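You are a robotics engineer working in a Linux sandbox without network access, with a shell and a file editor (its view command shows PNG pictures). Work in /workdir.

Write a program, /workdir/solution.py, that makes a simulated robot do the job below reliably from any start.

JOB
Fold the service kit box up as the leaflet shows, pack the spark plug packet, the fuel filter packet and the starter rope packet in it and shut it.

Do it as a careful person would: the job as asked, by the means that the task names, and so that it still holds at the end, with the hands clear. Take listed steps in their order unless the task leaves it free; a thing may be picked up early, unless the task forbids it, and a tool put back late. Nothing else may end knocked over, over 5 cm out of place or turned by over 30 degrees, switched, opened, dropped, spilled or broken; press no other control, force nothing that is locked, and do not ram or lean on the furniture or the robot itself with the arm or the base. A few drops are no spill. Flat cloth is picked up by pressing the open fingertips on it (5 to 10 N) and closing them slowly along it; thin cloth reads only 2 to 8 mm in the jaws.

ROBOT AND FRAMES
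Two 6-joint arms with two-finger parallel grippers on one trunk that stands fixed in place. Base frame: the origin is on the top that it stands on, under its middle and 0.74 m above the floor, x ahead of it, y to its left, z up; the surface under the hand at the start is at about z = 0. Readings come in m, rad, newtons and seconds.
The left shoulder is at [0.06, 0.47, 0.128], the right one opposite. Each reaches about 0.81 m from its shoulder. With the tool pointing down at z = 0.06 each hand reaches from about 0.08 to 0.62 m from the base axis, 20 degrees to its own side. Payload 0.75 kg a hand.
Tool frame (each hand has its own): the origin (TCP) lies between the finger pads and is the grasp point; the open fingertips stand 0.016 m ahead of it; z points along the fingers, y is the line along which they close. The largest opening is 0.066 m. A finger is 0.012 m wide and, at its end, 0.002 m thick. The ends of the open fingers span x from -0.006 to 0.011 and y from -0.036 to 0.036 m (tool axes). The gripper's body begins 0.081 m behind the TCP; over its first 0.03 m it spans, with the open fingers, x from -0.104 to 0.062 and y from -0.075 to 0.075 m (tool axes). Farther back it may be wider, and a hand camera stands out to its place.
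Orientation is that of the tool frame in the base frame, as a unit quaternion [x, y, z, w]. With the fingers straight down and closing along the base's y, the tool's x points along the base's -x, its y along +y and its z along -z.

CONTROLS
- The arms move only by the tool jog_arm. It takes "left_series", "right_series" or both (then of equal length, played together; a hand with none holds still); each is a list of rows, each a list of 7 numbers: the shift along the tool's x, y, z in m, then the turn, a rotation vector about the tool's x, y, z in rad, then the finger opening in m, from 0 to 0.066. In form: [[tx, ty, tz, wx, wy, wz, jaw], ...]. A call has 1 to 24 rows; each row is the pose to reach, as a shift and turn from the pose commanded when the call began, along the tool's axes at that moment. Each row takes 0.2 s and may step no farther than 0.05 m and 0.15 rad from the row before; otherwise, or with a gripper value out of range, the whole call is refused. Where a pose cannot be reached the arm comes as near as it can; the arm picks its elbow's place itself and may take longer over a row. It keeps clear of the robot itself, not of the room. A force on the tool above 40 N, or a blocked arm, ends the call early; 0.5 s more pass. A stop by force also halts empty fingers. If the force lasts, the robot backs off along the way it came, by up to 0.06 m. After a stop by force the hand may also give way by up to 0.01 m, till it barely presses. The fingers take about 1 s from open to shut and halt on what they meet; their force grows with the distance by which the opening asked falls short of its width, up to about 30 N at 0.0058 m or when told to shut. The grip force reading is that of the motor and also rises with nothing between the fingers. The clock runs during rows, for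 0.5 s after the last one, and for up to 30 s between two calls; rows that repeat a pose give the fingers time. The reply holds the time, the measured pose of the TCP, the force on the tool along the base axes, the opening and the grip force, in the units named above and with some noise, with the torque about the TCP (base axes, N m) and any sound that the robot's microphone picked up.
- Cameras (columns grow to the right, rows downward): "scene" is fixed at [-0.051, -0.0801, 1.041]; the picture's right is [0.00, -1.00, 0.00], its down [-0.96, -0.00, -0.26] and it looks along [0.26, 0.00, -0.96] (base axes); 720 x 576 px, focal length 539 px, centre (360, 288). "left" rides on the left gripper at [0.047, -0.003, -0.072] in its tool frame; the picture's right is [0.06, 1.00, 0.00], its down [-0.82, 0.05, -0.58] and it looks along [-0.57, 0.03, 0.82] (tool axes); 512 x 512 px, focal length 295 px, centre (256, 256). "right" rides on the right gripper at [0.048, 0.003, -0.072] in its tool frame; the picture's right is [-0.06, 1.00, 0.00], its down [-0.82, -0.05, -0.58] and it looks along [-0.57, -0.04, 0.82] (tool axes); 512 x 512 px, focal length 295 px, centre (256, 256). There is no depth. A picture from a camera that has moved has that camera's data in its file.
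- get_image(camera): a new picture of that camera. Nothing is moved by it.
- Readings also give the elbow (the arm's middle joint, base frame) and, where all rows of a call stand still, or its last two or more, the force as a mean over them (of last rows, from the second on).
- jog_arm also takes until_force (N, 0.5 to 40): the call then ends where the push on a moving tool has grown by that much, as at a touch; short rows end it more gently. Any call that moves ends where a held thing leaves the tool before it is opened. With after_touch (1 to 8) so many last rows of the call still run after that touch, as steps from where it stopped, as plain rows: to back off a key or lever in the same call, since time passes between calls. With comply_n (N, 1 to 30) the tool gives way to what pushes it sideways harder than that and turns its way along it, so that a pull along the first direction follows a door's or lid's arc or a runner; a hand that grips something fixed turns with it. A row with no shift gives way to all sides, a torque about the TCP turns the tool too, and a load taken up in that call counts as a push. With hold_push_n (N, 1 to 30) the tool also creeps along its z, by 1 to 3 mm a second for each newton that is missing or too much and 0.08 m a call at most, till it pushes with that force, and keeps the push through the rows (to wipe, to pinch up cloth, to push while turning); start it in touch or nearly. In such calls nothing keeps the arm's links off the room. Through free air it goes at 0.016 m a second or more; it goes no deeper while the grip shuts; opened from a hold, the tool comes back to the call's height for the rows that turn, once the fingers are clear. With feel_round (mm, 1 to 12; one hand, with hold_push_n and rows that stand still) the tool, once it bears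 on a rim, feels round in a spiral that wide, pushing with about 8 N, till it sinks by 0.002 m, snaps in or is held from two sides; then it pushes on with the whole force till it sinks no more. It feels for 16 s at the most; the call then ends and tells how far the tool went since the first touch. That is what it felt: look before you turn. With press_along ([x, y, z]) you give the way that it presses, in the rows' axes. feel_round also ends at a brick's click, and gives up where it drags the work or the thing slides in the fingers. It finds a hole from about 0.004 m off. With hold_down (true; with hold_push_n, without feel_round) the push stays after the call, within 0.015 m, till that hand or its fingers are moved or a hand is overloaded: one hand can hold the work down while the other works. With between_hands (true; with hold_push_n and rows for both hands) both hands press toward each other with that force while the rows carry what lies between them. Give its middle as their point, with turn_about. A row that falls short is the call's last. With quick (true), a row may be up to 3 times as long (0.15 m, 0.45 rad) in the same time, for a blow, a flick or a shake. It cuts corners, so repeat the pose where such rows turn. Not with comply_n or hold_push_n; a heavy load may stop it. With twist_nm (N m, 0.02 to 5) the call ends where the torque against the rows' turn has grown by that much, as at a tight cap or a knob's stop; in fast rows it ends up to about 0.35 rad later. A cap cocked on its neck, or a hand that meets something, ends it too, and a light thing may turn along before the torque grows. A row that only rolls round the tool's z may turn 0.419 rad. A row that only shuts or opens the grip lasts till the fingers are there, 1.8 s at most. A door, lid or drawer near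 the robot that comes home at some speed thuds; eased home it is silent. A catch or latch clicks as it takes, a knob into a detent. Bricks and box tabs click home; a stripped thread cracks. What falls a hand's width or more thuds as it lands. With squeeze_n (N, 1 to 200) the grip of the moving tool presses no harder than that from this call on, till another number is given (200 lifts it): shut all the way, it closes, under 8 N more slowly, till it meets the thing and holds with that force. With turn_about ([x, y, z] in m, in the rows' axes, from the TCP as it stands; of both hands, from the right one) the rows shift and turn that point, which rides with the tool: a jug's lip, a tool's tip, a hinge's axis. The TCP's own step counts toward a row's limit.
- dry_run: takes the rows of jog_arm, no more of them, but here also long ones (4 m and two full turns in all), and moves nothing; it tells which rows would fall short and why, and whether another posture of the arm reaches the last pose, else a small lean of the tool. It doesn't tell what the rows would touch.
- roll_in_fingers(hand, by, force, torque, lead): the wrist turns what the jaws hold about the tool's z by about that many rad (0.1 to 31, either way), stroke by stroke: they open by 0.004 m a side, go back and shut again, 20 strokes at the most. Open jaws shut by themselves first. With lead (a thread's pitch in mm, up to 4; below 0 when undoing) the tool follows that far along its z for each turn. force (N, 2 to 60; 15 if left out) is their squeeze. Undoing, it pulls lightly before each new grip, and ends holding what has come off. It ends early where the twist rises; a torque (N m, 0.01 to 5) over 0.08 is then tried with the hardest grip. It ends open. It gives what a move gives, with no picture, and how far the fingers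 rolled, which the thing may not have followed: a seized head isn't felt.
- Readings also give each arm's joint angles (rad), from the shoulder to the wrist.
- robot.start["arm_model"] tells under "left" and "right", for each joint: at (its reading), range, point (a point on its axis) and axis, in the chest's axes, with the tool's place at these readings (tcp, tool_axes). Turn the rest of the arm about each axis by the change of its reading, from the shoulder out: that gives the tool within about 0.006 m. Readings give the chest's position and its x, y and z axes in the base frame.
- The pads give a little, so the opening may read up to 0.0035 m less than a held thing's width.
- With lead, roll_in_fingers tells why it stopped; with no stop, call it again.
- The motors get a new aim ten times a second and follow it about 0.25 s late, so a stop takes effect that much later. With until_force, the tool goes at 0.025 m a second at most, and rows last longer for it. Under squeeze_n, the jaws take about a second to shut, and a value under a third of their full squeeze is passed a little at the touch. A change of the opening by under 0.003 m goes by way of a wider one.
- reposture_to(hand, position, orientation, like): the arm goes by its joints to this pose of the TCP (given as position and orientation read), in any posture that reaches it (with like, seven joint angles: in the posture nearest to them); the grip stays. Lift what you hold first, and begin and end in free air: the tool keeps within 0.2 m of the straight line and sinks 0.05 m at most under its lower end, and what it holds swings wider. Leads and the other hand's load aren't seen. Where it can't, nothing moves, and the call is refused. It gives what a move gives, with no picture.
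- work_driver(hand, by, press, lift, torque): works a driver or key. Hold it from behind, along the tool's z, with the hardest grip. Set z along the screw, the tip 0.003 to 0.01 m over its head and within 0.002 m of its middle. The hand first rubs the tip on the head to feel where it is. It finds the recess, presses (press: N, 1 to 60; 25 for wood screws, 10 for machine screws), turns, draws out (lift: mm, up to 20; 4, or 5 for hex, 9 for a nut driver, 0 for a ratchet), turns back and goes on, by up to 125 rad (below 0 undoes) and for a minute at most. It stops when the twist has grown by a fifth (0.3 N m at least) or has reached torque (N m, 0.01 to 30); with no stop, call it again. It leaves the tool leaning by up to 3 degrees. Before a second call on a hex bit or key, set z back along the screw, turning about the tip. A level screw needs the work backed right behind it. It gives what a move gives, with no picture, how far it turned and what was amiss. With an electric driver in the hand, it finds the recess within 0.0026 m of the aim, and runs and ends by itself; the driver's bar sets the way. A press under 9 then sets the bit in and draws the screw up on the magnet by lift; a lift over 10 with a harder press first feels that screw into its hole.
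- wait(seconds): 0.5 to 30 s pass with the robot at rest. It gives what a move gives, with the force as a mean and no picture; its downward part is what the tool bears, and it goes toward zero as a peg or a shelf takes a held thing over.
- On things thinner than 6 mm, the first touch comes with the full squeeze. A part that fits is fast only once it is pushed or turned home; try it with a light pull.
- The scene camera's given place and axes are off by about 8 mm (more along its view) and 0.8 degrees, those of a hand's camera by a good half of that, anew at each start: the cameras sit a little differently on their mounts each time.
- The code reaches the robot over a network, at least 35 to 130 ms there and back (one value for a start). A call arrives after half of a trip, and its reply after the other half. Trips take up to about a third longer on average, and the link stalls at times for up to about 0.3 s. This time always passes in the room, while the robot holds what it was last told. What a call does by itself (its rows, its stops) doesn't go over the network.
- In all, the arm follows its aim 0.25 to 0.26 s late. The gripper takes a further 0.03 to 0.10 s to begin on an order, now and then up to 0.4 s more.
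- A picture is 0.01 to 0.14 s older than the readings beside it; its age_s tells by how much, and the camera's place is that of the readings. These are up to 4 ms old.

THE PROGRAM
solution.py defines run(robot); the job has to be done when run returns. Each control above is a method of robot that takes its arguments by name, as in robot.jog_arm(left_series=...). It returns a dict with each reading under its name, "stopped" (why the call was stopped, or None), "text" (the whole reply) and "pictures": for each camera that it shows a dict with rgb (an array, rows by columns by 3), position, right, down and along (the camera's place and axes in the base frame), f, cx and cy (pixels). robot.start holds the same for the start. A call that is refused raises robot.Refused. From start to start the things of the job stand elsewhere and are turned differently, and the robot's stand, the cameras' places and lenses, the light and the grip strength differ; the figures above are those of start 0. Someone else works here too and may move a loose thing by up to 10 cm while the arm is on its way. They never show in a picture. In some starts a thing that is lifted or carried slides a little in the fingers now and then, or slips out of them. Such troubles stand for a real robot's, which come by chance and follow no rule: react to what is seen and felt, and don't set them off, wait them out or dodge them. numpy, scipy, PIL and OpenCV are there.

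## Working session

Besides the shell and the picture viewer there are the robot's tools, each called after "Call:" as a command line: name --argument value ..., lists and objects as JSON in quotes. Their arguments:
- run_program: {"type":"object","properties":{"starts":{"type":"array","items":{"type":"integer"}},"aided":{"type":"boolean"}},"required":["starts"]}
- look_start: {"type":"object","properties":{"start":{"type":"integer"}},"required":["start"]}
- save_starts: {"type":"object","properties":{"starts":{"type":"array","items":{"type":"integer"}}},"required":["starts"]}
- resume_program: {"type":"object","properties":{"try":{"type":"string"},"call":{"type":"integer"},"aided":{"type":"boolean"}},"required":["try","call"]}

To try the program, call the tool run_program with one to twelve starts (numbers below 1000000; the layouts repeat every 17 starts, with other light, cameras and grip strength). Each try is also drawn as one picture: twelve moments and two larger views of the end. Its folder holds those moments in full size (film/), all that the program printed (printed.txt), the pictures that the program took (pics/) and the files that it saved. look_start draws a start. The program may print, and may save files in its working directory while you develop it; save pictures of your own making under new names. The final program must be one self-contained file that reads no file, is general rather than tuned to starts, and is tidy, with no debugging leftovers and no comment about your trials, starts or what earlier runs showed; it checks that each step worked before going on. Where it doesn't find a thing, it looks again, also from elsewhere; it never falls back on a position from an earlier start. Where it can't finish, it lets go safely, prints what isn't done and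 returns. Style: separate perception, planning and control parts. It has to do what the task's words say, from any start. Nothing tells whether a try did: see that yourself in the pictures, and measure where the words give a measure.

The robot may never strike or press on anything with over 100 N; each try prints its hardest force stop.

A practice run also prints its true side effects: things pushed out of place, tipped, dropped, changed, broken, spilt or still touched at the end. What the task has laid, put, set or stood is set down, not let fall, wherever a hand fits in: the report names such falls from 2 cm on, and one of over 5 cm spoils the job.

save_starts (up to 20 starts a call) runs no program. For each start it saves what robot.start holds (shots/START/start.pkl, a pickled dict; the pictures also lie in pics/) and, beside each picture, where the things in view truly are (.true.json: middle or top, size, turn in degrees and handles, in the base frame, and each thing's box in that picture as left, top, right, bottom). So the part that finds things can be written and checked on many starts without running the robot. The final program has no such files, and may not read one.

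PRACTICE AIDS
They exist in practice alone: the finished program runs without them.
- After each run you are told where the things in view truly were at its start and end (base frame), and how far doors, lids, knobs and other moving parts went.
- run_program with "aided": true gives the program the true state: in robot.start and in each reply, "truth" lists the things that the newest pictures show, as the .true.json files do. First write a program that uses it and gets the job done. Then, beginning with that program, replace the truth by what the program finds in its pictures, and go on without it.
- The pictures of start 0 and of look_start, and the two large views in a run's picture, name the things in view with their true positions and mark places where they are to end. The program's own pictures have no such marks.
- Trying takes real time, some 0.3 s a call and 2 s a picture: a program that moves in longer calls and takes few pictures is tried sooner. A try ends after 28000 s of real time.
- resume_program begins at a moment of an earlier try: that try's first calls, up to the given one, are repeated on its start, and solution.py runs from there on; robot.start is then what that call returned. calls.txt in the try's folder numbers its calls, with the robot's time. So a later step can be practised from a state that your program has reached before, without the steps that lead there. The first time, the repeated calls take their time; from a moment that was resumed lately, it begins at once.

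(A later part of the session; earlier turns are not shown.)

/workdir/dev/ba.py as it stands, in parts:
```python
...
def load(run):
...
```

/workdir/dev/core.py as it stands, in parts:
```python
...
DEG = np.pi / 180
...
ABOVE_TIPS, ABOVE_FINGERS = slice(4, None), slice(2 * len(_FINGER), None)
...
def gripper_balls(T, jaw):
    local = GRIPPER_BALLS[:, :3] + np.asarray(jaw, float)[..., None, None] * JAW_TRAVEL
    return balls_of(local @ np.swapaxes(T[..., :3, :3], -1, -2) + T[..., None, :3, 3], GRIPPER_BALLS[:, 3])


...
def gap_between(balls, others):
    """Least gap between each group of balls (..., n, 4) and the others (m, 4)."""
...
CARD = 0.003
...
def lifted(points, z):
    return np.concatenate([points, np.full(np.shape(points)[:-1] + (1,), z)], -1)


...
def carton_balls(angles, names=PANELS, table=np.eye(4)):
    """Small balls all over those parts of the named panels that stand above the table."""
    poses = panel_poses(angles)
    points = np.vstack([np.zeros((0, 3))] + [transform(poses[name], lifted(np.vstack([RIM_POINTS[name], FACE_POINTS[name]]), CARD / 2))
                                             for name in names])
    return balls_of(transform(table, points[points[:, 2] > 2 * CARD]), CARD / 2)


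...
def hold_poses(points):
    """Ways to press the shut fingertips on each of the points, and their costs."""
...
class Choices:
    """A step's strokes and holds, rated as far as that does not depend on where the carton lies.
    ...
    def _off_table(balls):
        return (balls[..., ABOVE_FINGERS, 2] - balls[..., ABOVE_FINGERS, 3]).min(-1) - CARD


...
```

```bash
cd /workdir; cat src/20_perception.py; cat dev/lg.py dev/bx.py dev/mont.py; cat dev/t_plan.py
```

```text
# ======================================================================================
# Perception
# ======================================================================================


class View:
    """One picture with its camera's data as given, and the colour maps drawn from it."""

    def __init__(self, camera, picture, joints=None, tool=None, jaw=None):
        self.camera, self.joints, self.tool, self.jaw = camera, joints, tool, jaw
        axes = np.column_stack([picture["right"], picture["down"], picture["along"]])
        self.given = pose(picture["position"], Rotation.from_matrix(axes).as_matrix())
        self.f, self.centre = picture["f"], np.array([picture["cx"], picture["cy"]]) - 0.5
        self.rgb = np.ascontiguousarray(picture["rgb"])
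        self.size = np.array(self.rgb.shape[1::-1])
        r, g, b = np.moveaxis(self.rgb.astype(np.float32), 2, 0)
        self.tan = (r + g) / 2 - 0.75 * b          # high on card, lower on wood, near zero on the robot
        dark = ((self.rgb.max(2) < 110) & (r - b < 0.12 * r + 8)).astype(np.uint8)
        dark = cv2.morphologyEx(dark, cv2.MORPH_OPEN, np.ones((7, 7), np.uint8))
        self.robot = cv2.dilate(dark, np.ones((9, 9), np.uint8))

    def project(self, eye, points):
        """Pixels of points seen from the camera pose eye; points behind it land far outside."""
        p = (points - eye[:3, 3]) @ eye[:3, :3]
        return np.where(p[..., 2:] > 0.01, self.f * p[..., :2] / np.maximum(p[..., 2:], 0.01) + self.centre, -1e4)

    def on_plane(self, eye, pixels, z):
        rays = lifted((np.asarray(pixels, float) - self.centre) / self.f, 1.0) @ eye[:3, :3].T
        return eye[:3, 3] + rays * (z - eye[2, 3]) / np.minimum(rays[..., 2:], -1e-3)

    def shows(self, pixels, border=3):
        return ((pixels > border) & (pixels < self.size - 1 - border)).all(-1)

    def pose_jacobian(self, eye, points):
        """Change of each pixel with a small shift and turn of the camera along its own axes."""
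        x, y, z = ((points - eye[:3, 3]) @ eye[:3, :3]).T
        x, y, o = x / z, y / z, np.zeros_like(z)
        return self.f * np.stack([np.stack([-1 / z, o, x / z, x * y, -1 - x * x, y], -1),
                                  np.stack([o, -1 / z, y / z, 1 + y * y, -x * y, -x], -1)], 1)


def sample(image, pixels, outside=0.0):
    flat = np.asarray(pixels, np.float32).reshape(-1, 2)
    padded = np.resize(flat, (-(-max(len(flat), 1) // 512), 512, 2))
    values = cv2.remap(image, padded[..., 0], padded[..., 1], cv2.INTER_LINEAR, borderValue=outside)
    return values.reshape((-1,) + image.shape[2:])[:len(flat)].reshape(np.shape(pixels)[:-1] + image.shape[2:])


def nudge(step):
    return pose(step[:3], rotation(step[3:]))


def pose_step(A, B):
    D = inverse(A) @ B
    return np.r_[D[:3, 3], rotation_vector(D[:3, :3])]


def edge_normals(view, eye, points, tangents, outward):
    """Pixels of edge points, and the picture direction across each edge that leads off its face."""
    pixels = view.project(eye, points)
    along = unit(view.project(eye, points + 1e-4 * tangents) - pixels)
    across = np.stack([along[:, 1], -along[:, 0]], -1)
    off_face = view.project(eye, points + 1e-4 * outward) - pixels
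    return pixels, across * np.sign((across * off_face).sum(1, keepdims=True))


def find_steps(image, hidden, pixels, normals, reach):
    """Distance along each normal to the clearest fall in image, and how clear that fall is."""
    offsets = np.arange(-reach - 2, reach + 2.01, 0.5)
    line = pixels[:, None] + offsets[:, None] * normals[:, None]
    v = sample(image, line)
    fall = (v[:, :-4] + v[:, 1:-3] - v[:, 3:-1] - v[:, 4:]) / 2 / np.maximum(v[:, :-4], 60)
    fall[sample(hidden, line, 1)[:, 2:-2] > 0] = 0
    offsets = offsets[2:-2]
    best = np.clip(np.argmax(fall * np.exp(-0.5 * (offsets / reach) ** 2), 1), 1, len(offsets) - 2)
    a, b, c = (fall[np.arange(len(best)), best + k] for k in (-1, 0, 1))
    return offsets[best] + 0.5 * np.clip((a - c) / (2 * np.minimum(a - 2 * b + c, -1e-6)), -1, 1), b


def hidden_by_card(eye, points, poses, skip=()):
    """Which points (carton frame) have a panel between them and the camera."""
    hidden = np.zeros(len(points), bool)
    for name, T in poses.items():
        if name in skip:
            continue
        back = inverse(T)
        a, b = transform(back, eye[:3, 3]) - CARD / 2 * EZ, transform(back, points) - CARD / 2 * EZ
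        through = (a[2] * b[:, 2] < 0) & (np.abs(b[:, 2]) > 0.7 * CARD)
        if through.any():
            hits = a + (b[through] - a) * (a[2] / (a[2] - b[through, 2:]))
            hidden[through] |= inside_outline(PANELS[name].outline, hits[:, :2])
    return hidden


def visible_edges(view, eye, angles, names):
    """Points, tangents and outward directions of the cut edges of these panels that the camera sees."""
    poses, found = panel_poses(angles), [np.zeros((0, 9))]
    for name in names:
        if name not in CUT_EDGES:
            continue
        T, (flat, tangents) = poses[name], CUT_EDGES[name]
        local_eye = transform(inverse(T), eye[:3, 3])
        points = lifted(flat, CARD if local_eye[2] > CARD / 2 else 0.0)
        steep = np.abs(unit(local_eye - points)[:, 2]) > 0.15
        tangents = lifted(tangents, 0.0)
        found.append(np.hstack([transform(T, points), tangents @ T[:3, :3].T, np.cross(tangents, EZ) @ T[:3, :3].T])[steep])
    edges = np.vstack(found)
    edges = edges[view.shows(view.project(eye, edges[:, :3]))]
    edges = edges[~hidden_by_card(eye, edges[:, :3], poses)]
    return edges[:, :3], edges[:, 3:6], edges[:, 6:]


EdgeFit = namedtuple("EdgeFit", "eye information matched share")


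def fit_edges(view, start, prior, covariance, edges_from, reaches, image=None, hidden=None):
    """Camera pose that lays model edges on the picture's edges, held near prior by covariance."""
    image = view.tan if image is None else image
    hidden = view.robot if hidden is None else hidden
    eye, stiffness = start, np.linalg.inv(covariance)
    for reach in reaches:
        points, tangents, outward = edges_from(eye)
        if len(points) < 12:
            return None
        pixels, normals = edge_normals(view, eye, points, tangents, outward)
        shift, clearness = find_steps(image, hidden, pixels, normals, reach)
        in_view = max(1, (sample(hidden, pixels, 1) == 0).sum())
        keep = clearness > 0.13
        points, normals, target = points[keep], normals[keep], (pixels + shift[:, None] * normals)[keep]
        if len(points) < 12:
            return None
        scale = max(0.5, reach / 5)
        for _ in range(4):
            miss = ((target - view.project(eye, points)) * normals).sum(1)
            J = np.einsum("ni,nij->nj", normals, view.pose_jacobian(eye, points))
            weight = 0.15 / (scale ** 2 + miss ** 2)
            information = J.T @ (J * weight[:, None])
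            eye = eye @ nudge(np.linalg.solve(information + stiffness,
                                              J.T @ (weight * miss) + stiffness @ pose_step(eye, prior)))
    matched = int((np.abs(miss) < 1.0).sum())
    return EdgeFit(eye, information, matched, matched / in_view)


def fit_edges_widely(view, prior, covariance, edges_from, **maps):
    """fit_edges from starts spread over the prior's uncertainty; the best match is returned."""
    points = edges_from(prior)[0]
    if len(points) < 12:
        return None
    J = view.pose_jacobian(prior, points).reshape(-1, 6)
    root = np.linalg.cholesky(covariance)
    _, spread, ways = np.linalg.svd(J @ root / np.sqrt(len(points)), full_matrices=False)
    widest = float(np.clip(2 * spread[0], 5, 40))
    reaches = [widest * k for k in (1, 0.7, 0.5, 0.3, 0.2) if widest * k > 4] + [4, 3]
    starts = [prior] + [prior @ nudge(root @ way * k) for k in (1.3, -1.3, 2.6, -2.6)
                        for way, pixels in zip(ways[:3], spread) if pixels * abs(k) > 5]
    best = None
    for start in starts:
        fit = fit_edges(view, start, prior, covariance, edges_from, reaches, **maps)
        if fit and (best is None or fit.matched * fit.share > best.matched * best.share):
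            best = fit
        if best and best.share > 0.7 and best.matched > 100:
            break
    return best


def _finger_edges():
    found = []
    for s in (-1, 1):
        for a, b, outward in (((8.5, 33, 15.5), (-1.5, 33, 15.5), (0, -1, 0)), ((-2, 33, 13), (-6.8, 33, -14), (0, -1, 0)),
                              ((8.7, 35, 14.3), (13.2, 43.6, -8.3), (1, 0, 0))):
            points, tangents = along_segments([np.array([a, b]) * [1e-3, s * 1e-3, 1e-3]], 0.001)
            found.append((points, tangents, np.tile(np.multiply(outward, [1, s, 1]), (len(points), 1))))
    return tuple(np.vstack(part) for part in zip(*found))


FINGER_EDGES = _finger_edges()


class Estimator:
    """Kalman filter over the arms' joint offsets, the cameras' mounting errors and the carton's place."""

    OFFSETS = {"left": slice(0, 6), "right": slice(12, 18)}
    MOUNT = {"left": slice(6, 12), "right": slice(18, 24), "scene": slice(24, 30)}
    CARTON = slice(30, 33)
    PICTURE_NOISE = np.diag(np.r_[[0.0005] * 3, [0.002] * 3] ** 2)

    def __init__(self):
        arm = [0.015, 0.012, 0.012, 0.04, 0.04, 0.04, 0.004, 0.004, 0.006, 0.007, 0.007, 0.007]
        self.state = np.zeros(33)
        self.covariance = np.diag(np.array(arm + arm + [0.008, 0.008, 0.016, 0.012, 0.012, 0.012, 1, 1, 1]) ** 2)

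    @property
    def carton(self):
        return table_pose(*self.state[self.CARTON])

    def offsets(self, hand):
        return self.state[self.OFFSETS[hand]]

    def corrected(self, hand, joints, read_pose, state=None):
        """True pose of something on the hand whose pose is read as read_pose."""
        offsets = (self.state if state is None else state)[self.OFFSETS[hand]]
        return forward(hand, joints + offsets) @ inverse(forward(hand, joints)) @ read_pose

    def eye(self, view, state=None):
        """True pose of the view's camera in the base frame."""
        state = self.state if state is None else state
        eye = view.given @ nudge(state[self.MOUNT[view.camera]])
        return eye if view.camera == "scene" else self.corrected(view.camera, view.joints, eye, state)

    def carton_eye(self, view, state=None):
        state = self.state if state is None else state
        return inverse(table_pose(*state[self.CARTON])) @ self.eye(view, state)

    def place_carton(self, place, shift, turn):
        """Take a new guess at the carton's place, that uncertain and unrelated to all else."""
        self.state[self.CARTON] = place
        self.covariance[self.CARTON, :] = self.covariance[:, self.CARTON] = 0
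        self.loosen_carton(shift, turn)

    def loosen_carton(self, shift, turn):
        self.covariance[self.CARTON, self.CARTON] += np.diag([shift ** 2, shift ** 2, turn ** 2])

    def _linearised(self, predict, state):
        eye = predict(state)
        return eye, np.stack([pose_step(eye, predict(state + 1e-5 * e)) for e in np.eye(len(state))], 1) / 1e-5

    def _fuse(self, predict, edges_from, view, least_matched, least_share, **maps):
        eye, H = self._linearised(predict, self.state)
        spread = H @ self.covariance @ H.T + self.PICTURE_NOISE
        fit = fit_edges_widely(view, eye, spread * 4, edges_from, **maps)
        if fit is None or fit.matched < least_matched or fit.share < least_share:
            return None
        noise = np.linalg.inv(fit.information + np.eye(6)) + self.PICTURE_NOISE
        state = self.state
        for _ in range(2):
            eye, H = self._linearised(predict, state)
            surprise = pose_step(eye, fit.eye) + H @ (state - self.state)
            weight = np.linalg.inv(H @ self.covariance @ H.T + noise)
            gain = self.covariance @ H.T @ weight
            state = self.state + gain @ surprise
        if surprise @ weight @ surprise > 45:
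            return None
        self.state, self.covariance = state, self.covariance - gain @ H @ self.covariance
        self.covariance = (self.covariance + self.covariance.T) / 2
        return fit

    def observe_carton(self, view, angles, names):
        """Learn from the edges of the named panels; gives the fit, or None if they were not found."""
        return self._fuse(lambda state: self.carton_eye(view, state),
                          lambda eye: visible_edges(view, eye, angles, names), view, 45, 0.45)

    def observe_fingers(self, view):
        """Learn a hand camera's mounting from the outline of the open fingertips."""
        mount = inverse(view.tool) @ view.given
        return self._fuse(lambda state: mount @ nudge(state[self.MOUNT[view.camera]]), lambda eye: FINGER_EDGES,
                          view, 90, 0.75, image=np.float32(150) - np.minimum(view.tan, 100), hidden=0 * view.robot)


import sys,pickle; sys.path.insert(0,'/workdir/dev')
from core import *
np.set_printoptions(precision=1,suppress=True,linewidth=220)
def logs(run):
    f=open('/workdir/runs/%s/log.pkl'%run,'rb'); L=[]
    while True:
        try: L.append(pickle.load(f))
        except EOFError: return L
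if __name__=='__main__':
    run,h=sys.argv[1:3]; a,b=(int(x) for x in sys.argv[3:5]) if len(sys.argv)>3 else (0,9999)
    for n,name,k,r in logs(run):
        if a<=n<=b and h+'_position' in r: print(n,name,len(k.get(h+'_series',[])),'t%.0f'%r['t'],np.array(r[h+'_position'])*1e3,'F',r[h+'_contact_force'],'w%.1f'%(r[h+'_grip_width']*1e3),'g',r[h+'_finger_force'],np.delete(r[h+'_joint angles'],2).round(2).tolist(),r['stopped'] or '')
from lg import *
run=sys.argv[1]; a,b=(int(x) for x in sys.argv[2:4])
for n,name,k,r in logs(run):
    if not a<=n<=b: continue
    t=[t for t in r.get('truth') or [] if t['name']=='service kit box']
    s='%d %s %s'%(n,name[:3],k.get('camera','') or ''.join(h[0].upper()+str(len(k[h+'_series'])) for h in HANDS if h+'_series' in k))
    if 't' in r and 'left_position' in r: s+=' t%.0f'%r['t']+''.join(' %s %s F%s'%(h[0],(np.array(r[h+'_position'])*1e3).round().astype(int),np.round(r[h+'_contact_force']).astype(int)) for h in HANDS)
    print(s,*([t[0]['centre'],t[0]['yaw']] if t else []))
import sys,cv2,numpy as np,glob,os
# usage: mont.py out cols scale files...
out,cols,sc=sys.argv[1],int(sys.argv[2]),float(sys.argv[3]); ims=[]
for f in sys.argv[4:]:
    im=cv2.imread(f); im=cv2.resize(im,None,fx=sc*512/im.shape[0],fy=sc*512/im.shape[0],interpolation=cv2.INTER_AREA)
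    cv2.putText(im,os.path.basename(f)[:-4],(4,16),0,.5,(0,255,255),1); ims.append(im)
rows=[np.hstack(ims[i:i+cols]) for i in range(0,len(ims),cols)]
w=max(r.shape[1] for r in rows)
cv2.imwrite(out,np.vstack([np.pad(r,((0,0),(0,w-r.shape[1]),(0,0))) for r in rows]))
import sys,json,time; sys.path.insert(0,'/workdir/dev')
from core import *
np.set_printoptions(precision=2,suppress=True,linewidth=200)
def truth(n):
    T={}
    for c in('left','right','scene'):
        for t in json.load(open('/workdir/shots/%d/pics/000_%s.true.json'%(n,c)))['things']: T[t['name']]=t
    return T
pl=lambda t:np.array([*t['centre'][:2],t['yaw']*DEG])
def room_of(n):
    T=truth(n); R=Room(); R.leaflet=pl(T['box leaflet']); R.trinkets=[t['centre'][:2] for k,t in T.items() if 'spray' in k]
    R.packets={k:pl(T[k+' packet']) for k in PACKETS if k+' packet' in T}
    return R,pl(T['service kit box'])
if __name__=='__main__':
    ang=dict(FLAT); steps=[]
    for mk,name in [(f,s+' side') for s in SIDES for f in(lift_step,fold_step)]+[(ear_step,s+e) for s in SIDES for e in(' front ear',' back ear')]+[(f,'inner wall') for f in(lift_step,fold_step,roll_step)]+[(f,n) for n in('left wing','right wing','flap') for f in(lift_step,fold_step)]:
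        t=time.time(); st=mk(ang,name); t1=time.time(); ch=Choices(st); ang=st.shapes[-1]; steps.append(ch)
        print(st.kind,name,'%.1f %.1f'%(t1-t,time.time()-t1),'strokes ok',(ch.stroke_ratings>.6).sum(),'/',len(st.strokes),'keys',len(ch.keys[0][0]),'holds',len(ch.holds),'pairs>1',(ch.pair_ratings>1).any(0).sum())
    import pickle; pickle.dump(steps,open('/tmp/steps.pkl','wb'))
```

```bash
cd /workdir; ls runs/053_start4 | head -50; ls runs/053_start4/film; ls v; python3 -c "
import json
for t in json.load(open('shots/4/pics/000_scene.true.json'))['things']: print(t)
"
```

```text
c398_left.png
c401_left.png
c403_left.png
c407_right.png
c412_left.png
c415_left.png
c417_left.png
c419_left.png
c425_right.png
c430_left.png
c434_left.png
c436_left.png
c441_right.png
c446_right.png
c448_right.png
c453_right.png
c456_left.png
c462_right.png
c466_right.png
c468_right.png
c470_right.png
c472_right.png
c474_right.png
c476_right.png
c478_right.png
c480_right.png
c482_right.png
c484_right.png
c486_right.png
calls.txt
film
film.png
log.pkl
pics
printed.txt
snap403.pkl
snap419.pkl
snap436.pkl
snap462.pkl
snap468.pkl
snap486.pkl
solution.py
v398_left.pkl
v401_left.pkl
v403_left.pkl
v407_right.pkl
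v412_left.pkl
v415_left.pkl
v417_left.pkl
v419_left.pkl
00_690s.png
01_728s.png
02_728s.png
03_769s.png
04_769s.png
05_813s.png
06_813s.png
07_858s.png
08_858s.png
09_907s.png
10_907s.png
11_932s.png
a.png
all0.png
all1.png
all2.png
leaf.png
m.png
rect.png
{'name': 'service kit box', 'centre': [0.214, -0.144, 0.002], 'size': [0.193, 0.123, 0.003], 'yaw': -38.0, 'tilt': 0, 'foot_top_z': [0.0, 0.003], 'box': [381, 255, 463, 343]}
{'name': 'spark plug packet', 'centre': [0.087, 0.098, 0.01], 'size': [0.075, 0.022, 0.02], 'yaw': 172.0, 'tilt': 0, 'foot_top_z': [0.0, 0.02], 'box': [324, 339, 336, 370]}
{'name': 'service kit box inside', 'top': [0.215, -0.143, 0.003], 'size': [0.166, 0.086], 'yaw': -38.0}
{'name': 'fuel filter packet', 'centre': [0.237, 0.162, 0.01], 'size': [0.046, 0.03, 0.02], 'yaw': 120.0, 'tilt': 0, 'foot_top_z': [0.0, 0.02], 'box': [290, 287, 312, 307]}
{'name': 'starter rope packet', 'centre': [0.677, 0.152, 0.009], 'size': [0.056, 0.046, 0.018], 'yaw': 20.0, 'tilt': 0, 'foot_top_z': [0.0, 0.018], 'box': [287, 127, 310, 153]}
{'name': 'service kit box right back ear', 'centre': [0.36, -0.153, 0.002], 'handles': [[0.369, -0.134, 0.002]], 'moves': 'turns', 'axis': [0.78, -0.62, 0.0], 'pivot': [0.344, -0.174, 0.002], 'now': 0.0, 'shut_open': [90.0, 0.0], 'box': [407, 234, 432, 254]}
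{'name': 'service kit box right side', 'centre': [0.308, -0.219, 0.002], 'moves': 'turns', 'axis': [-0.62, -0.78, 0.0], 'pivot': [0.289, -0.204, 0.002], 'now': 0.0, 'shut_open': [90.0, 0.0], 'box': [424, 241, 471, 280]}
{'name': 'box leaflet', 'centre': [0.549, -0.132, 0.133], 'size': [0.42, 0.193, 0.265], 'yaw': -105.0, 'tilt': 0, 'foot_top_z': [0.0, 0.265], 'box': [322, 81, 519, 224]}
{'name': 'service kit box right lid wing', 'centre': [0.404, -0.081, 0.002], 'handles': [[0.421, -0.081, 0.002]], 'moves': 'turns', 'axis': [-0.62, -0.78, 0.0], 'pivot': [0.388, -0.072, 0.002], 'now': 0.0, 'shut_open': [90.0, 0.0], 'box': [373, 216, 405, 245]}
{'name': 'service kit box lid flap', 'centre': [0.363, 0.044, 0.002], 'handles': [[0.371, 0.054, 0.002]], 'moves': 'turns', 'axis': [0.78, -0.62, 0.0], 'pivot': [0.351, 0.029, 0.002], 'now': 0.0, 'shut_open': [90.0, 0.0], 'box': [322, 221, 369, 277]}
{'name': 'service kit box right front ear', 'centre': [0.253, -0.287, 0.002], 'handles': [[0.236, -0.303, 0.002]], 'moves': 'turns', 'axis': [-0.78, 0.62, 0.0], 'pivot': [0.272, -0.265, 0.002], 'now': -0.0, 'shut_open': [90.0, 0.0], 'box': [463, 266, 489, 292]}
{'name': 'service kit box back wall', 'centre': [0.267, -0.077, 0.002], 'moves': 'turns', 'axis': [0.78, -0.62, 0.0], 'pivot': [0.252, -0.096, 0.002], 'now': -0.0, 'shut_open': [90.0, 0.0], 'box': [365, 245, 422, 315]}
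{'name': 'service kit box left lid wing', 'centre': [0.232, 0.055, 0.002], 'handles': [[0.229, 0.072, 0.002]], 'moves': 'turns', 'axis': [0.62, 0.78, 0.0], 'pivot': [0.244, 0.042, 0.002], 'now': 0.0, 'shut_open': [90.0, 0.0], 'box': [329, 281, 364, 306]}
{'name': 'service kit box lid', 'centre': [0.316, -0.015, 0.002], 'moves': 'turns', 'axis': [0.78, -0.62, 0.0], 'pivot': [0.281, -0.059, 0.002], 'now': -0.0, 'shut_open': [90.0, 0.0], 'box': [330, 223, 406, 303]}
{'name': 'service kit box front wall', 'centre': [0.16, -0.211, 0.002], 'moves': 'turns', 'axis': [-0.78, 0.62, 0.0], 'pivot': [0.175, -0.192, 0.002], 'now': -0.0, 'shut_open': [90.0, 0.0], 'box': [422, 281, 479, 354]}
{'name': 'service kit box wall top', 'centre': [0.144, -0.232, 0.002], 'moves': 'turns', 'axis': [-0.78, 0.62, 0.0], 'pivot': [0.146, -0.229, 0.002], 'now': -0.0, 'shut_open': [90.0, 0.0], 'box': [439, 292, 480, 354]}
```

View /workdir/start0/pics/000_scene.png

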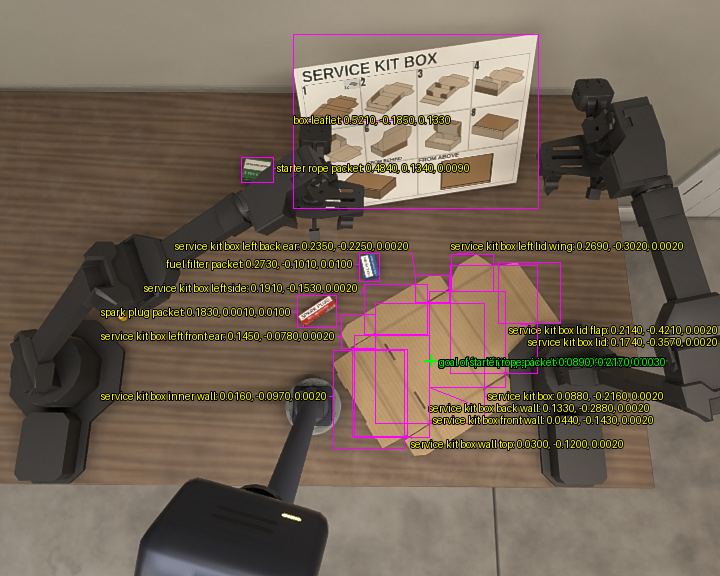

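View /workdir/v/leaf.png

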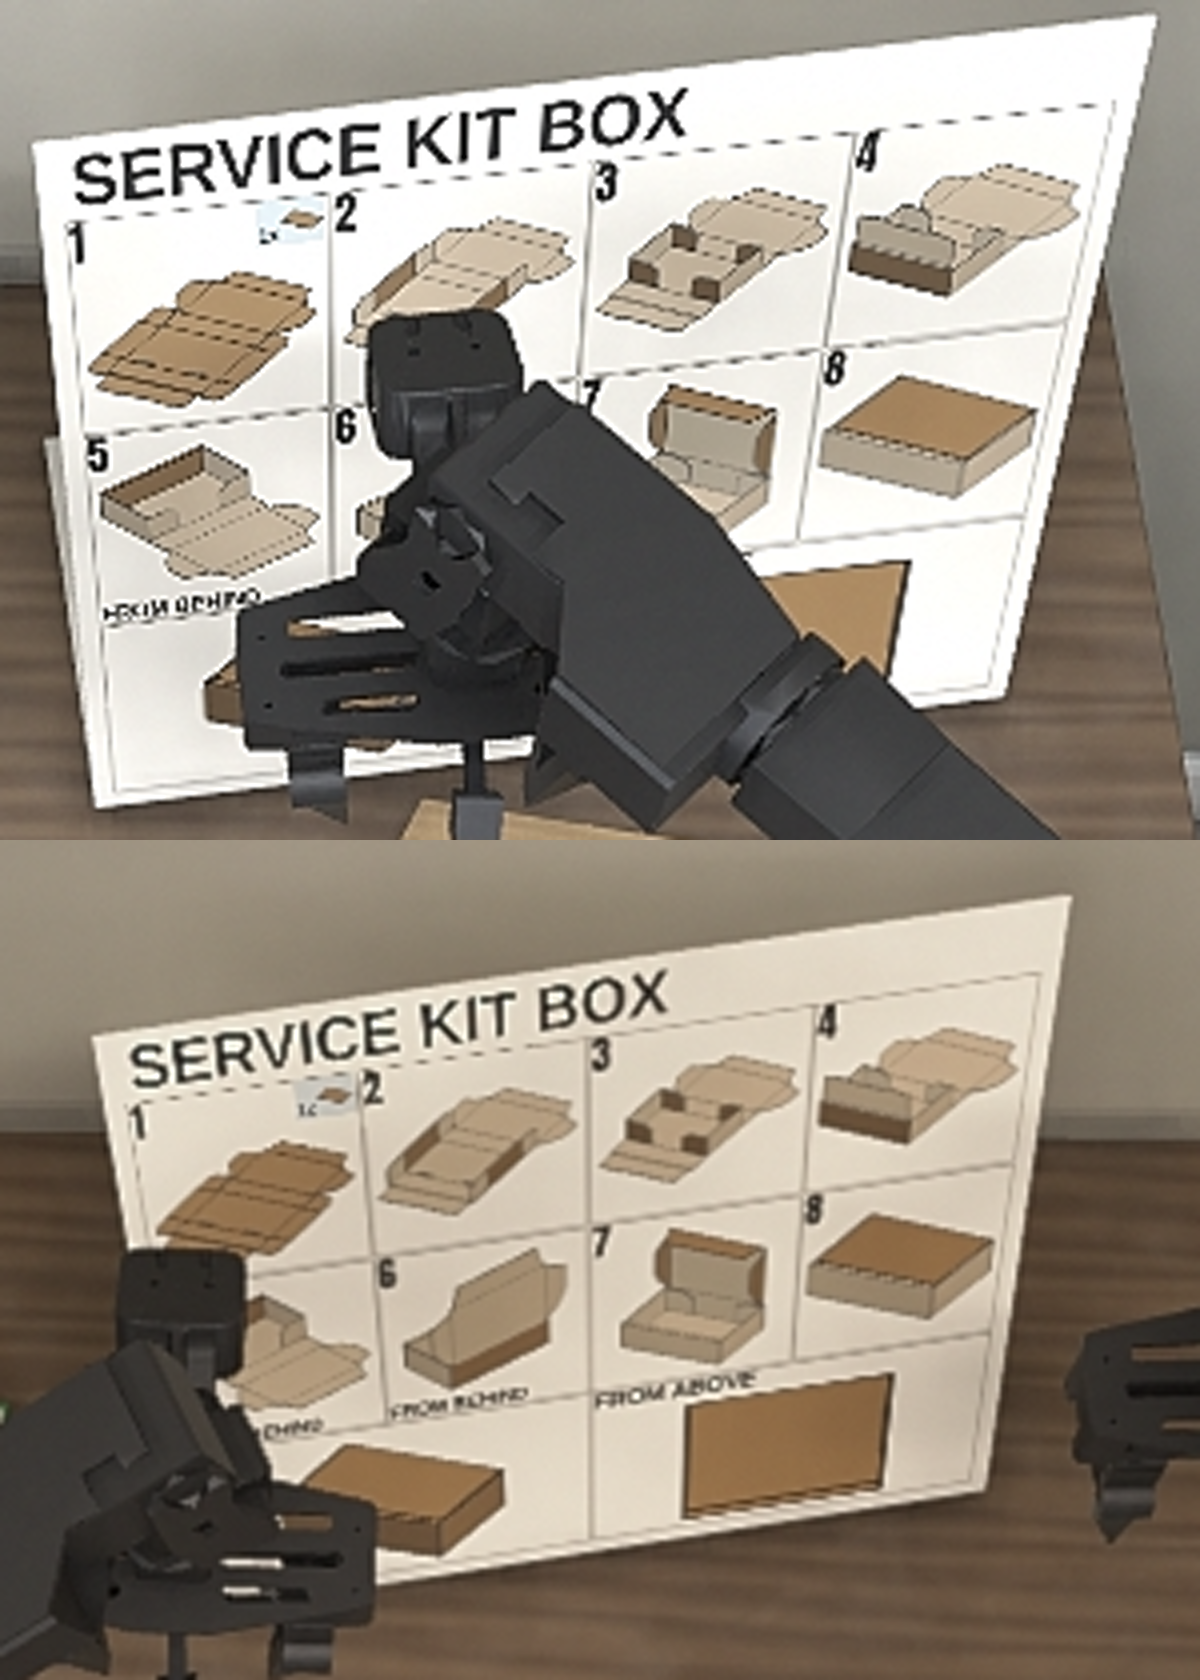

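View /workdir/runs/053_start4/film.png

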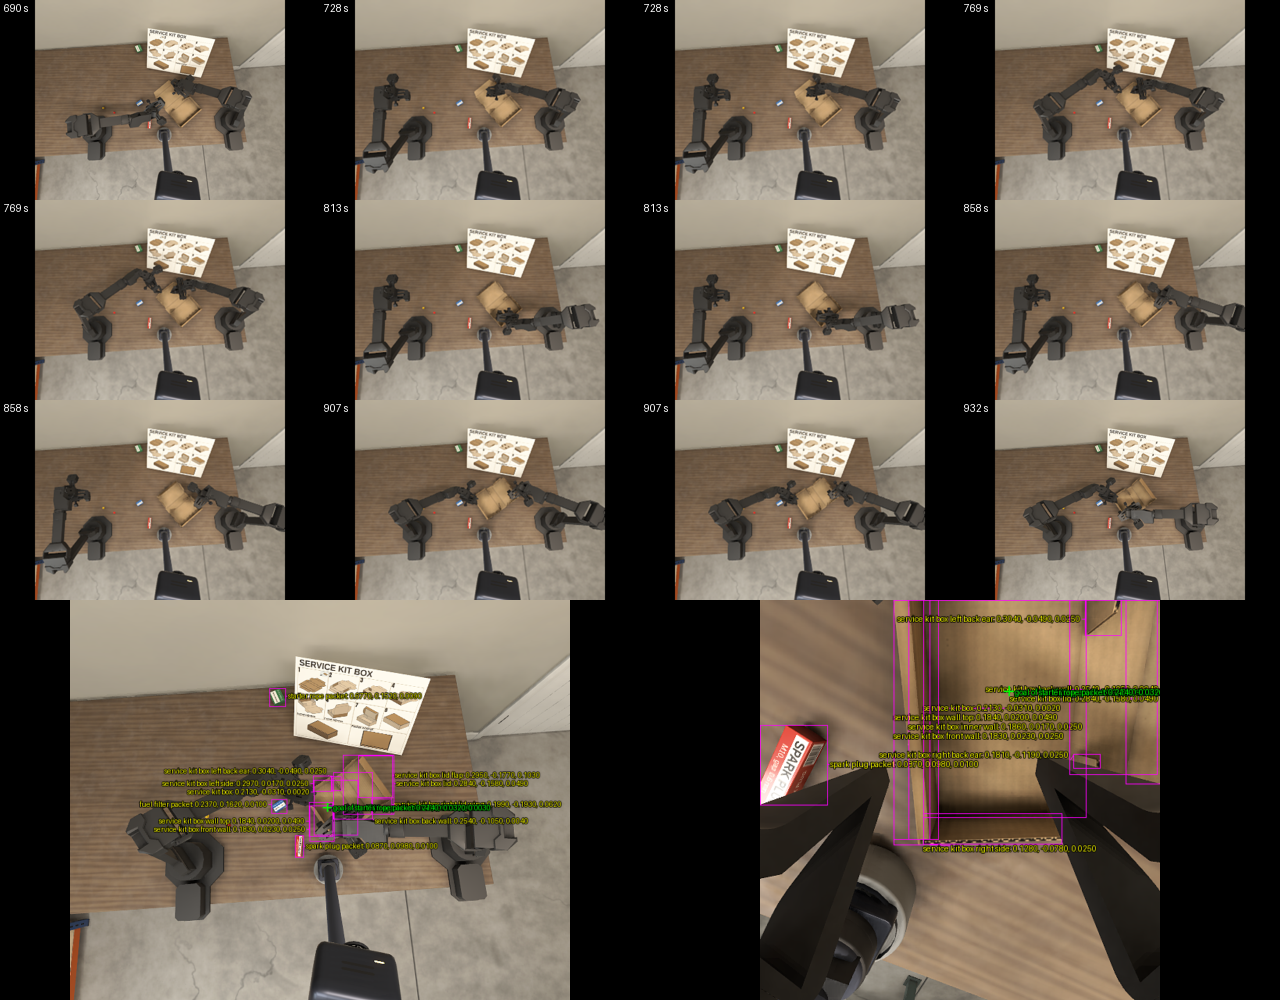

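```bash
cd /workdir; tail -32 runs/053_start4/printed.txt | cut -c1-260; cat > /tmp/t.py <<'E'
import sys,pickle,time; sys.path.insert(0,'/workdir/dev')
from core import *
np.set_printoptions(precision=2,suppress=True,linewidth=200)
st=pickle.load(open('/workdir/runs/053_start4/snap419.pkl','rb')); ang=st['ang']; print({k:round(v/DEG) for k,v in ang.items()})
for BW,bend in((92,20),(92,8),(85,8),(78,8)):
  shapes=[{**ang,'back wall':w*DEG,'lid':ang['lid']+bend*DEG} for w in np.linspace(0,BW,6)]
  card=np.vstack([carton_balls(s) for s in shapes])
  for y in(-25,-15,-5,5,15,25):
    P=lifted(np.array([[x,y] for x in(-45,0,45)])/1000,CARD)
    holds,costs=hold_poses(P); balls=gripper_balls(holds,np.zeros(len(holds)))
    r=np.minimum(Choices._off_table(balls),gap_between(balls[:,ABOVE_TIPS],card)+.002)/.008
    print(BW,bend,y,(r>.3).sum(),(r>.7).sum(),(r>1).sum())
E
python3 /tmp/t.py
```

```text
   refit None
415   err [0.5 0.5 0.6] f [  0. -10.  -4.] |F|20 w 66.1 hold [ 0. -1.  0.] |F|30 box [0.15, -0.164, 0.001] -54.0 0 RBE=73 RS=89 LF=92 LLW=92 FW=89 WT=89 IW=90 LS=89 LBE=84
417   err [ -3.1 -10.   -1.7] f [-5. -2.  5.] |F|7 w 66.1 hold [ 0. -1.  0.] |F|28 box [0.15, -0.164, 0.001] -54.0 0 RBE=73 RS=89 LF=94 BW=8 LLW=92 lid=43 FW=89 WT=89 IW=90 LS=89 LBE=84
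   refit None
419 look box [0.15, -0.164, 0.001] -54.0 0 RBE=73 RS=89 RLW=91 LF=93 lid=15 FW=89 WT=89 IW=90 LS=89 LBE=84
SNAP 419 
== fold back wall left score 0.77 cost 0.14 hold (array([-45.,  20.]), array([  0.,  62., -79.]))
   refit None
   refit None
434   err [-1.4 -5.5  0.8] f [ 1. -1. -4.] |F|20 w 66.1 hold [ 1. -0.  1.] |F|21 box [0.15, -0.165, 0.001] -54.0 0 RBE=73 RS=89 LF=92 LLW=92 lid=24 FW=89 WT=89 IW=90 LS=89 LBE=84
   refit None
436 look box [0.15, -0.165, 0.001] -54.0 0 RBE=73 RS=89 LF=92 LLW=92 lid=24 FW=89 WT=89 IW=90 LS=89 LBE=84
SNAP 436 
slide to [ 220.  -40. -150.]
453 slid box [0.215, -0.035, 0.002] -150.0 0 RBE=73 RS=89 RLW=91 RFE=90 lid=24 FW=89 WT=89 IW=90 LBE=84
== shut lid right score 0.78 cost 0.13 hold (array([-30., -58.]), array([ 53.,  31., -79.]))
   refit None
SNAP 462 hover
466   err [ 1.7 -4.4  0.6] f [-2. -3. -6.] |F|10 w 66.1 hold [-2. -5. -1.] |F|22 box [0.215, -0.034, 0.002] -150.0 0 RBE=82 RS=89 LF=92 BW=6 LLW=92 lid=46 FW=89 WT=90 IW=89 LS=89 LBE=84
468   err [ 1.2 -5.7  1.1] f [-1. -2. -5.] |F|9 w 66.1 None box [0.215, -0.034, 0.002] -150.0 0 RBE=82 RS=89 LF=92 BW=6 LLW=92 lid=46 FW=89 WT=90 IW=89 LS=89 LBE=84
SNAP 468 free
470   err [ 3.2 -3.5 -1.8] f [ 0. -1. -1.] |F|13 w 66.1 None box [0.215, -0.034, 0.002] -150.0 0 RBE=82 RS=89 LF=92 BW=6 LLW=92 lid=46 FW=89 WT=90 IW=89 LS=89 LBE=84
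472   err [ 2.2 -1.9 -2.7] f [-3. -1. -8.] |F|7 w 51.1 None box [0.215, -0.034, 0.002] -150.0 0 RBE=82 RS=89 LF=92 BW=6 LLW=92 lid=46 FW=89 WT=90 IW=89 LS=89 LBE=84
474   err [ 2.5 -0.7 -4.3] f [-2. -0. -5.] |F|5 w 43.6 None box [0.215, -0.034, 0.002] -150.0 0 RBE=82 RS=89 LF=92 BW=6 LLW=92 lid=46 FW=89 WT=90 IW=89 LS=89 LBE=84
476   err [ 1.4 -0.3 -3.4] f [-1.  1. -3.] |F|6 w 39.3 None box [0.215, -0.034, 0.002] -150.0 0 RBE=82 RS=89 LF=92 BW=6 LLW=92 lid=46 FW=89 WT=90 IW=89 LS=89 LBE=84
478   err [ 3.9 -0.7 -4.2] f [-1. -1. -6.] |F|5 w 39.3 None box [0.215, -0.034, 0.002] -150.0 0 RBE=82 RS=89 LF=92 BW=6 LLW=92 lid=46 FW=89 WT=90 IW=89 LS=89 LBE=84
480   err [ 3.9  0.8 -5.2] f [-2. -1. -4.] |F|5 w 41.8 None box [0.215, -0.034, 0.002] -150.0 0 RBE=82 RS=89 LF=92 BW=6 LLW=92 lid=46 FW=89 WT=90 IW=89 LS=89 LBE=84
482   err [ 4.7 -0.1 -4.4] f [-3. -1. -6.] |F|4 w 44.6 None box [0.215, -0.034, 0.002] -150.0 0 RBE=82 RS=89 LF=92 BW=6 LLW=92 lid=46 FW=89 WT=90 IW=89 LS=89 LBE=84
484   err [5.4 0.1 0.4] f [ -6.  -3. -19.] |F|19 w 44.2 None box [0.215, -0.034, 0.002] -150.0 0 RBE=82 RS=89 LF=92 BW=6 LLW=92 lid=45 FW=89 WT=90 IW=89 LS=89 LBE=84
   refit None
486 look box [0.213, -0.031, 0.002] -151.0 0 RBE=82 RS=89 LF=92 BW=6 LLW=92 lid=44 FW=89 WT=90 IW=89 LS=89 LBE=84
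SNAP 486 
{'floor': 0, 'front wall': 89, 'wall top': 89, 'inner wall': 90, 'back wall': 0, 'lid': 15, 'flap': 93, 'left side': 89, 'left front ear': 83, 'left back ear': 84, 'left wing': 92, 'right side': 89, 'right front ear': 84, 'right back ear': 73, 'right wing': 91}
92 20 -25 0 0 0
92 20 -15 0 0 0
92 20 -5 0 0 0
92 20 5 3 0 0
92 20 15 0 0 0
92 20 25 0 0 0
92 8 -25 0 0 0
92 8 -15 3 3 0
92 8 -5 3 0 0
92 8 5 3 0 0
92 8 15 5 5 3
92 8 25 3 3 0
85 8 -25 0 0 0
85 8 -15 5 5 0
85 8 -5 5 3 3
85 8 5 6 3 3
85 8 15 9 5 3
85 8 25 7 3 3
78 8 -25 7 0 0
78 8 -15 11 9 0
78 8 -5 7 5 5
78 8 5 8 5 5
78 8 15 12 10 6
78 8 25 12 6 3
```

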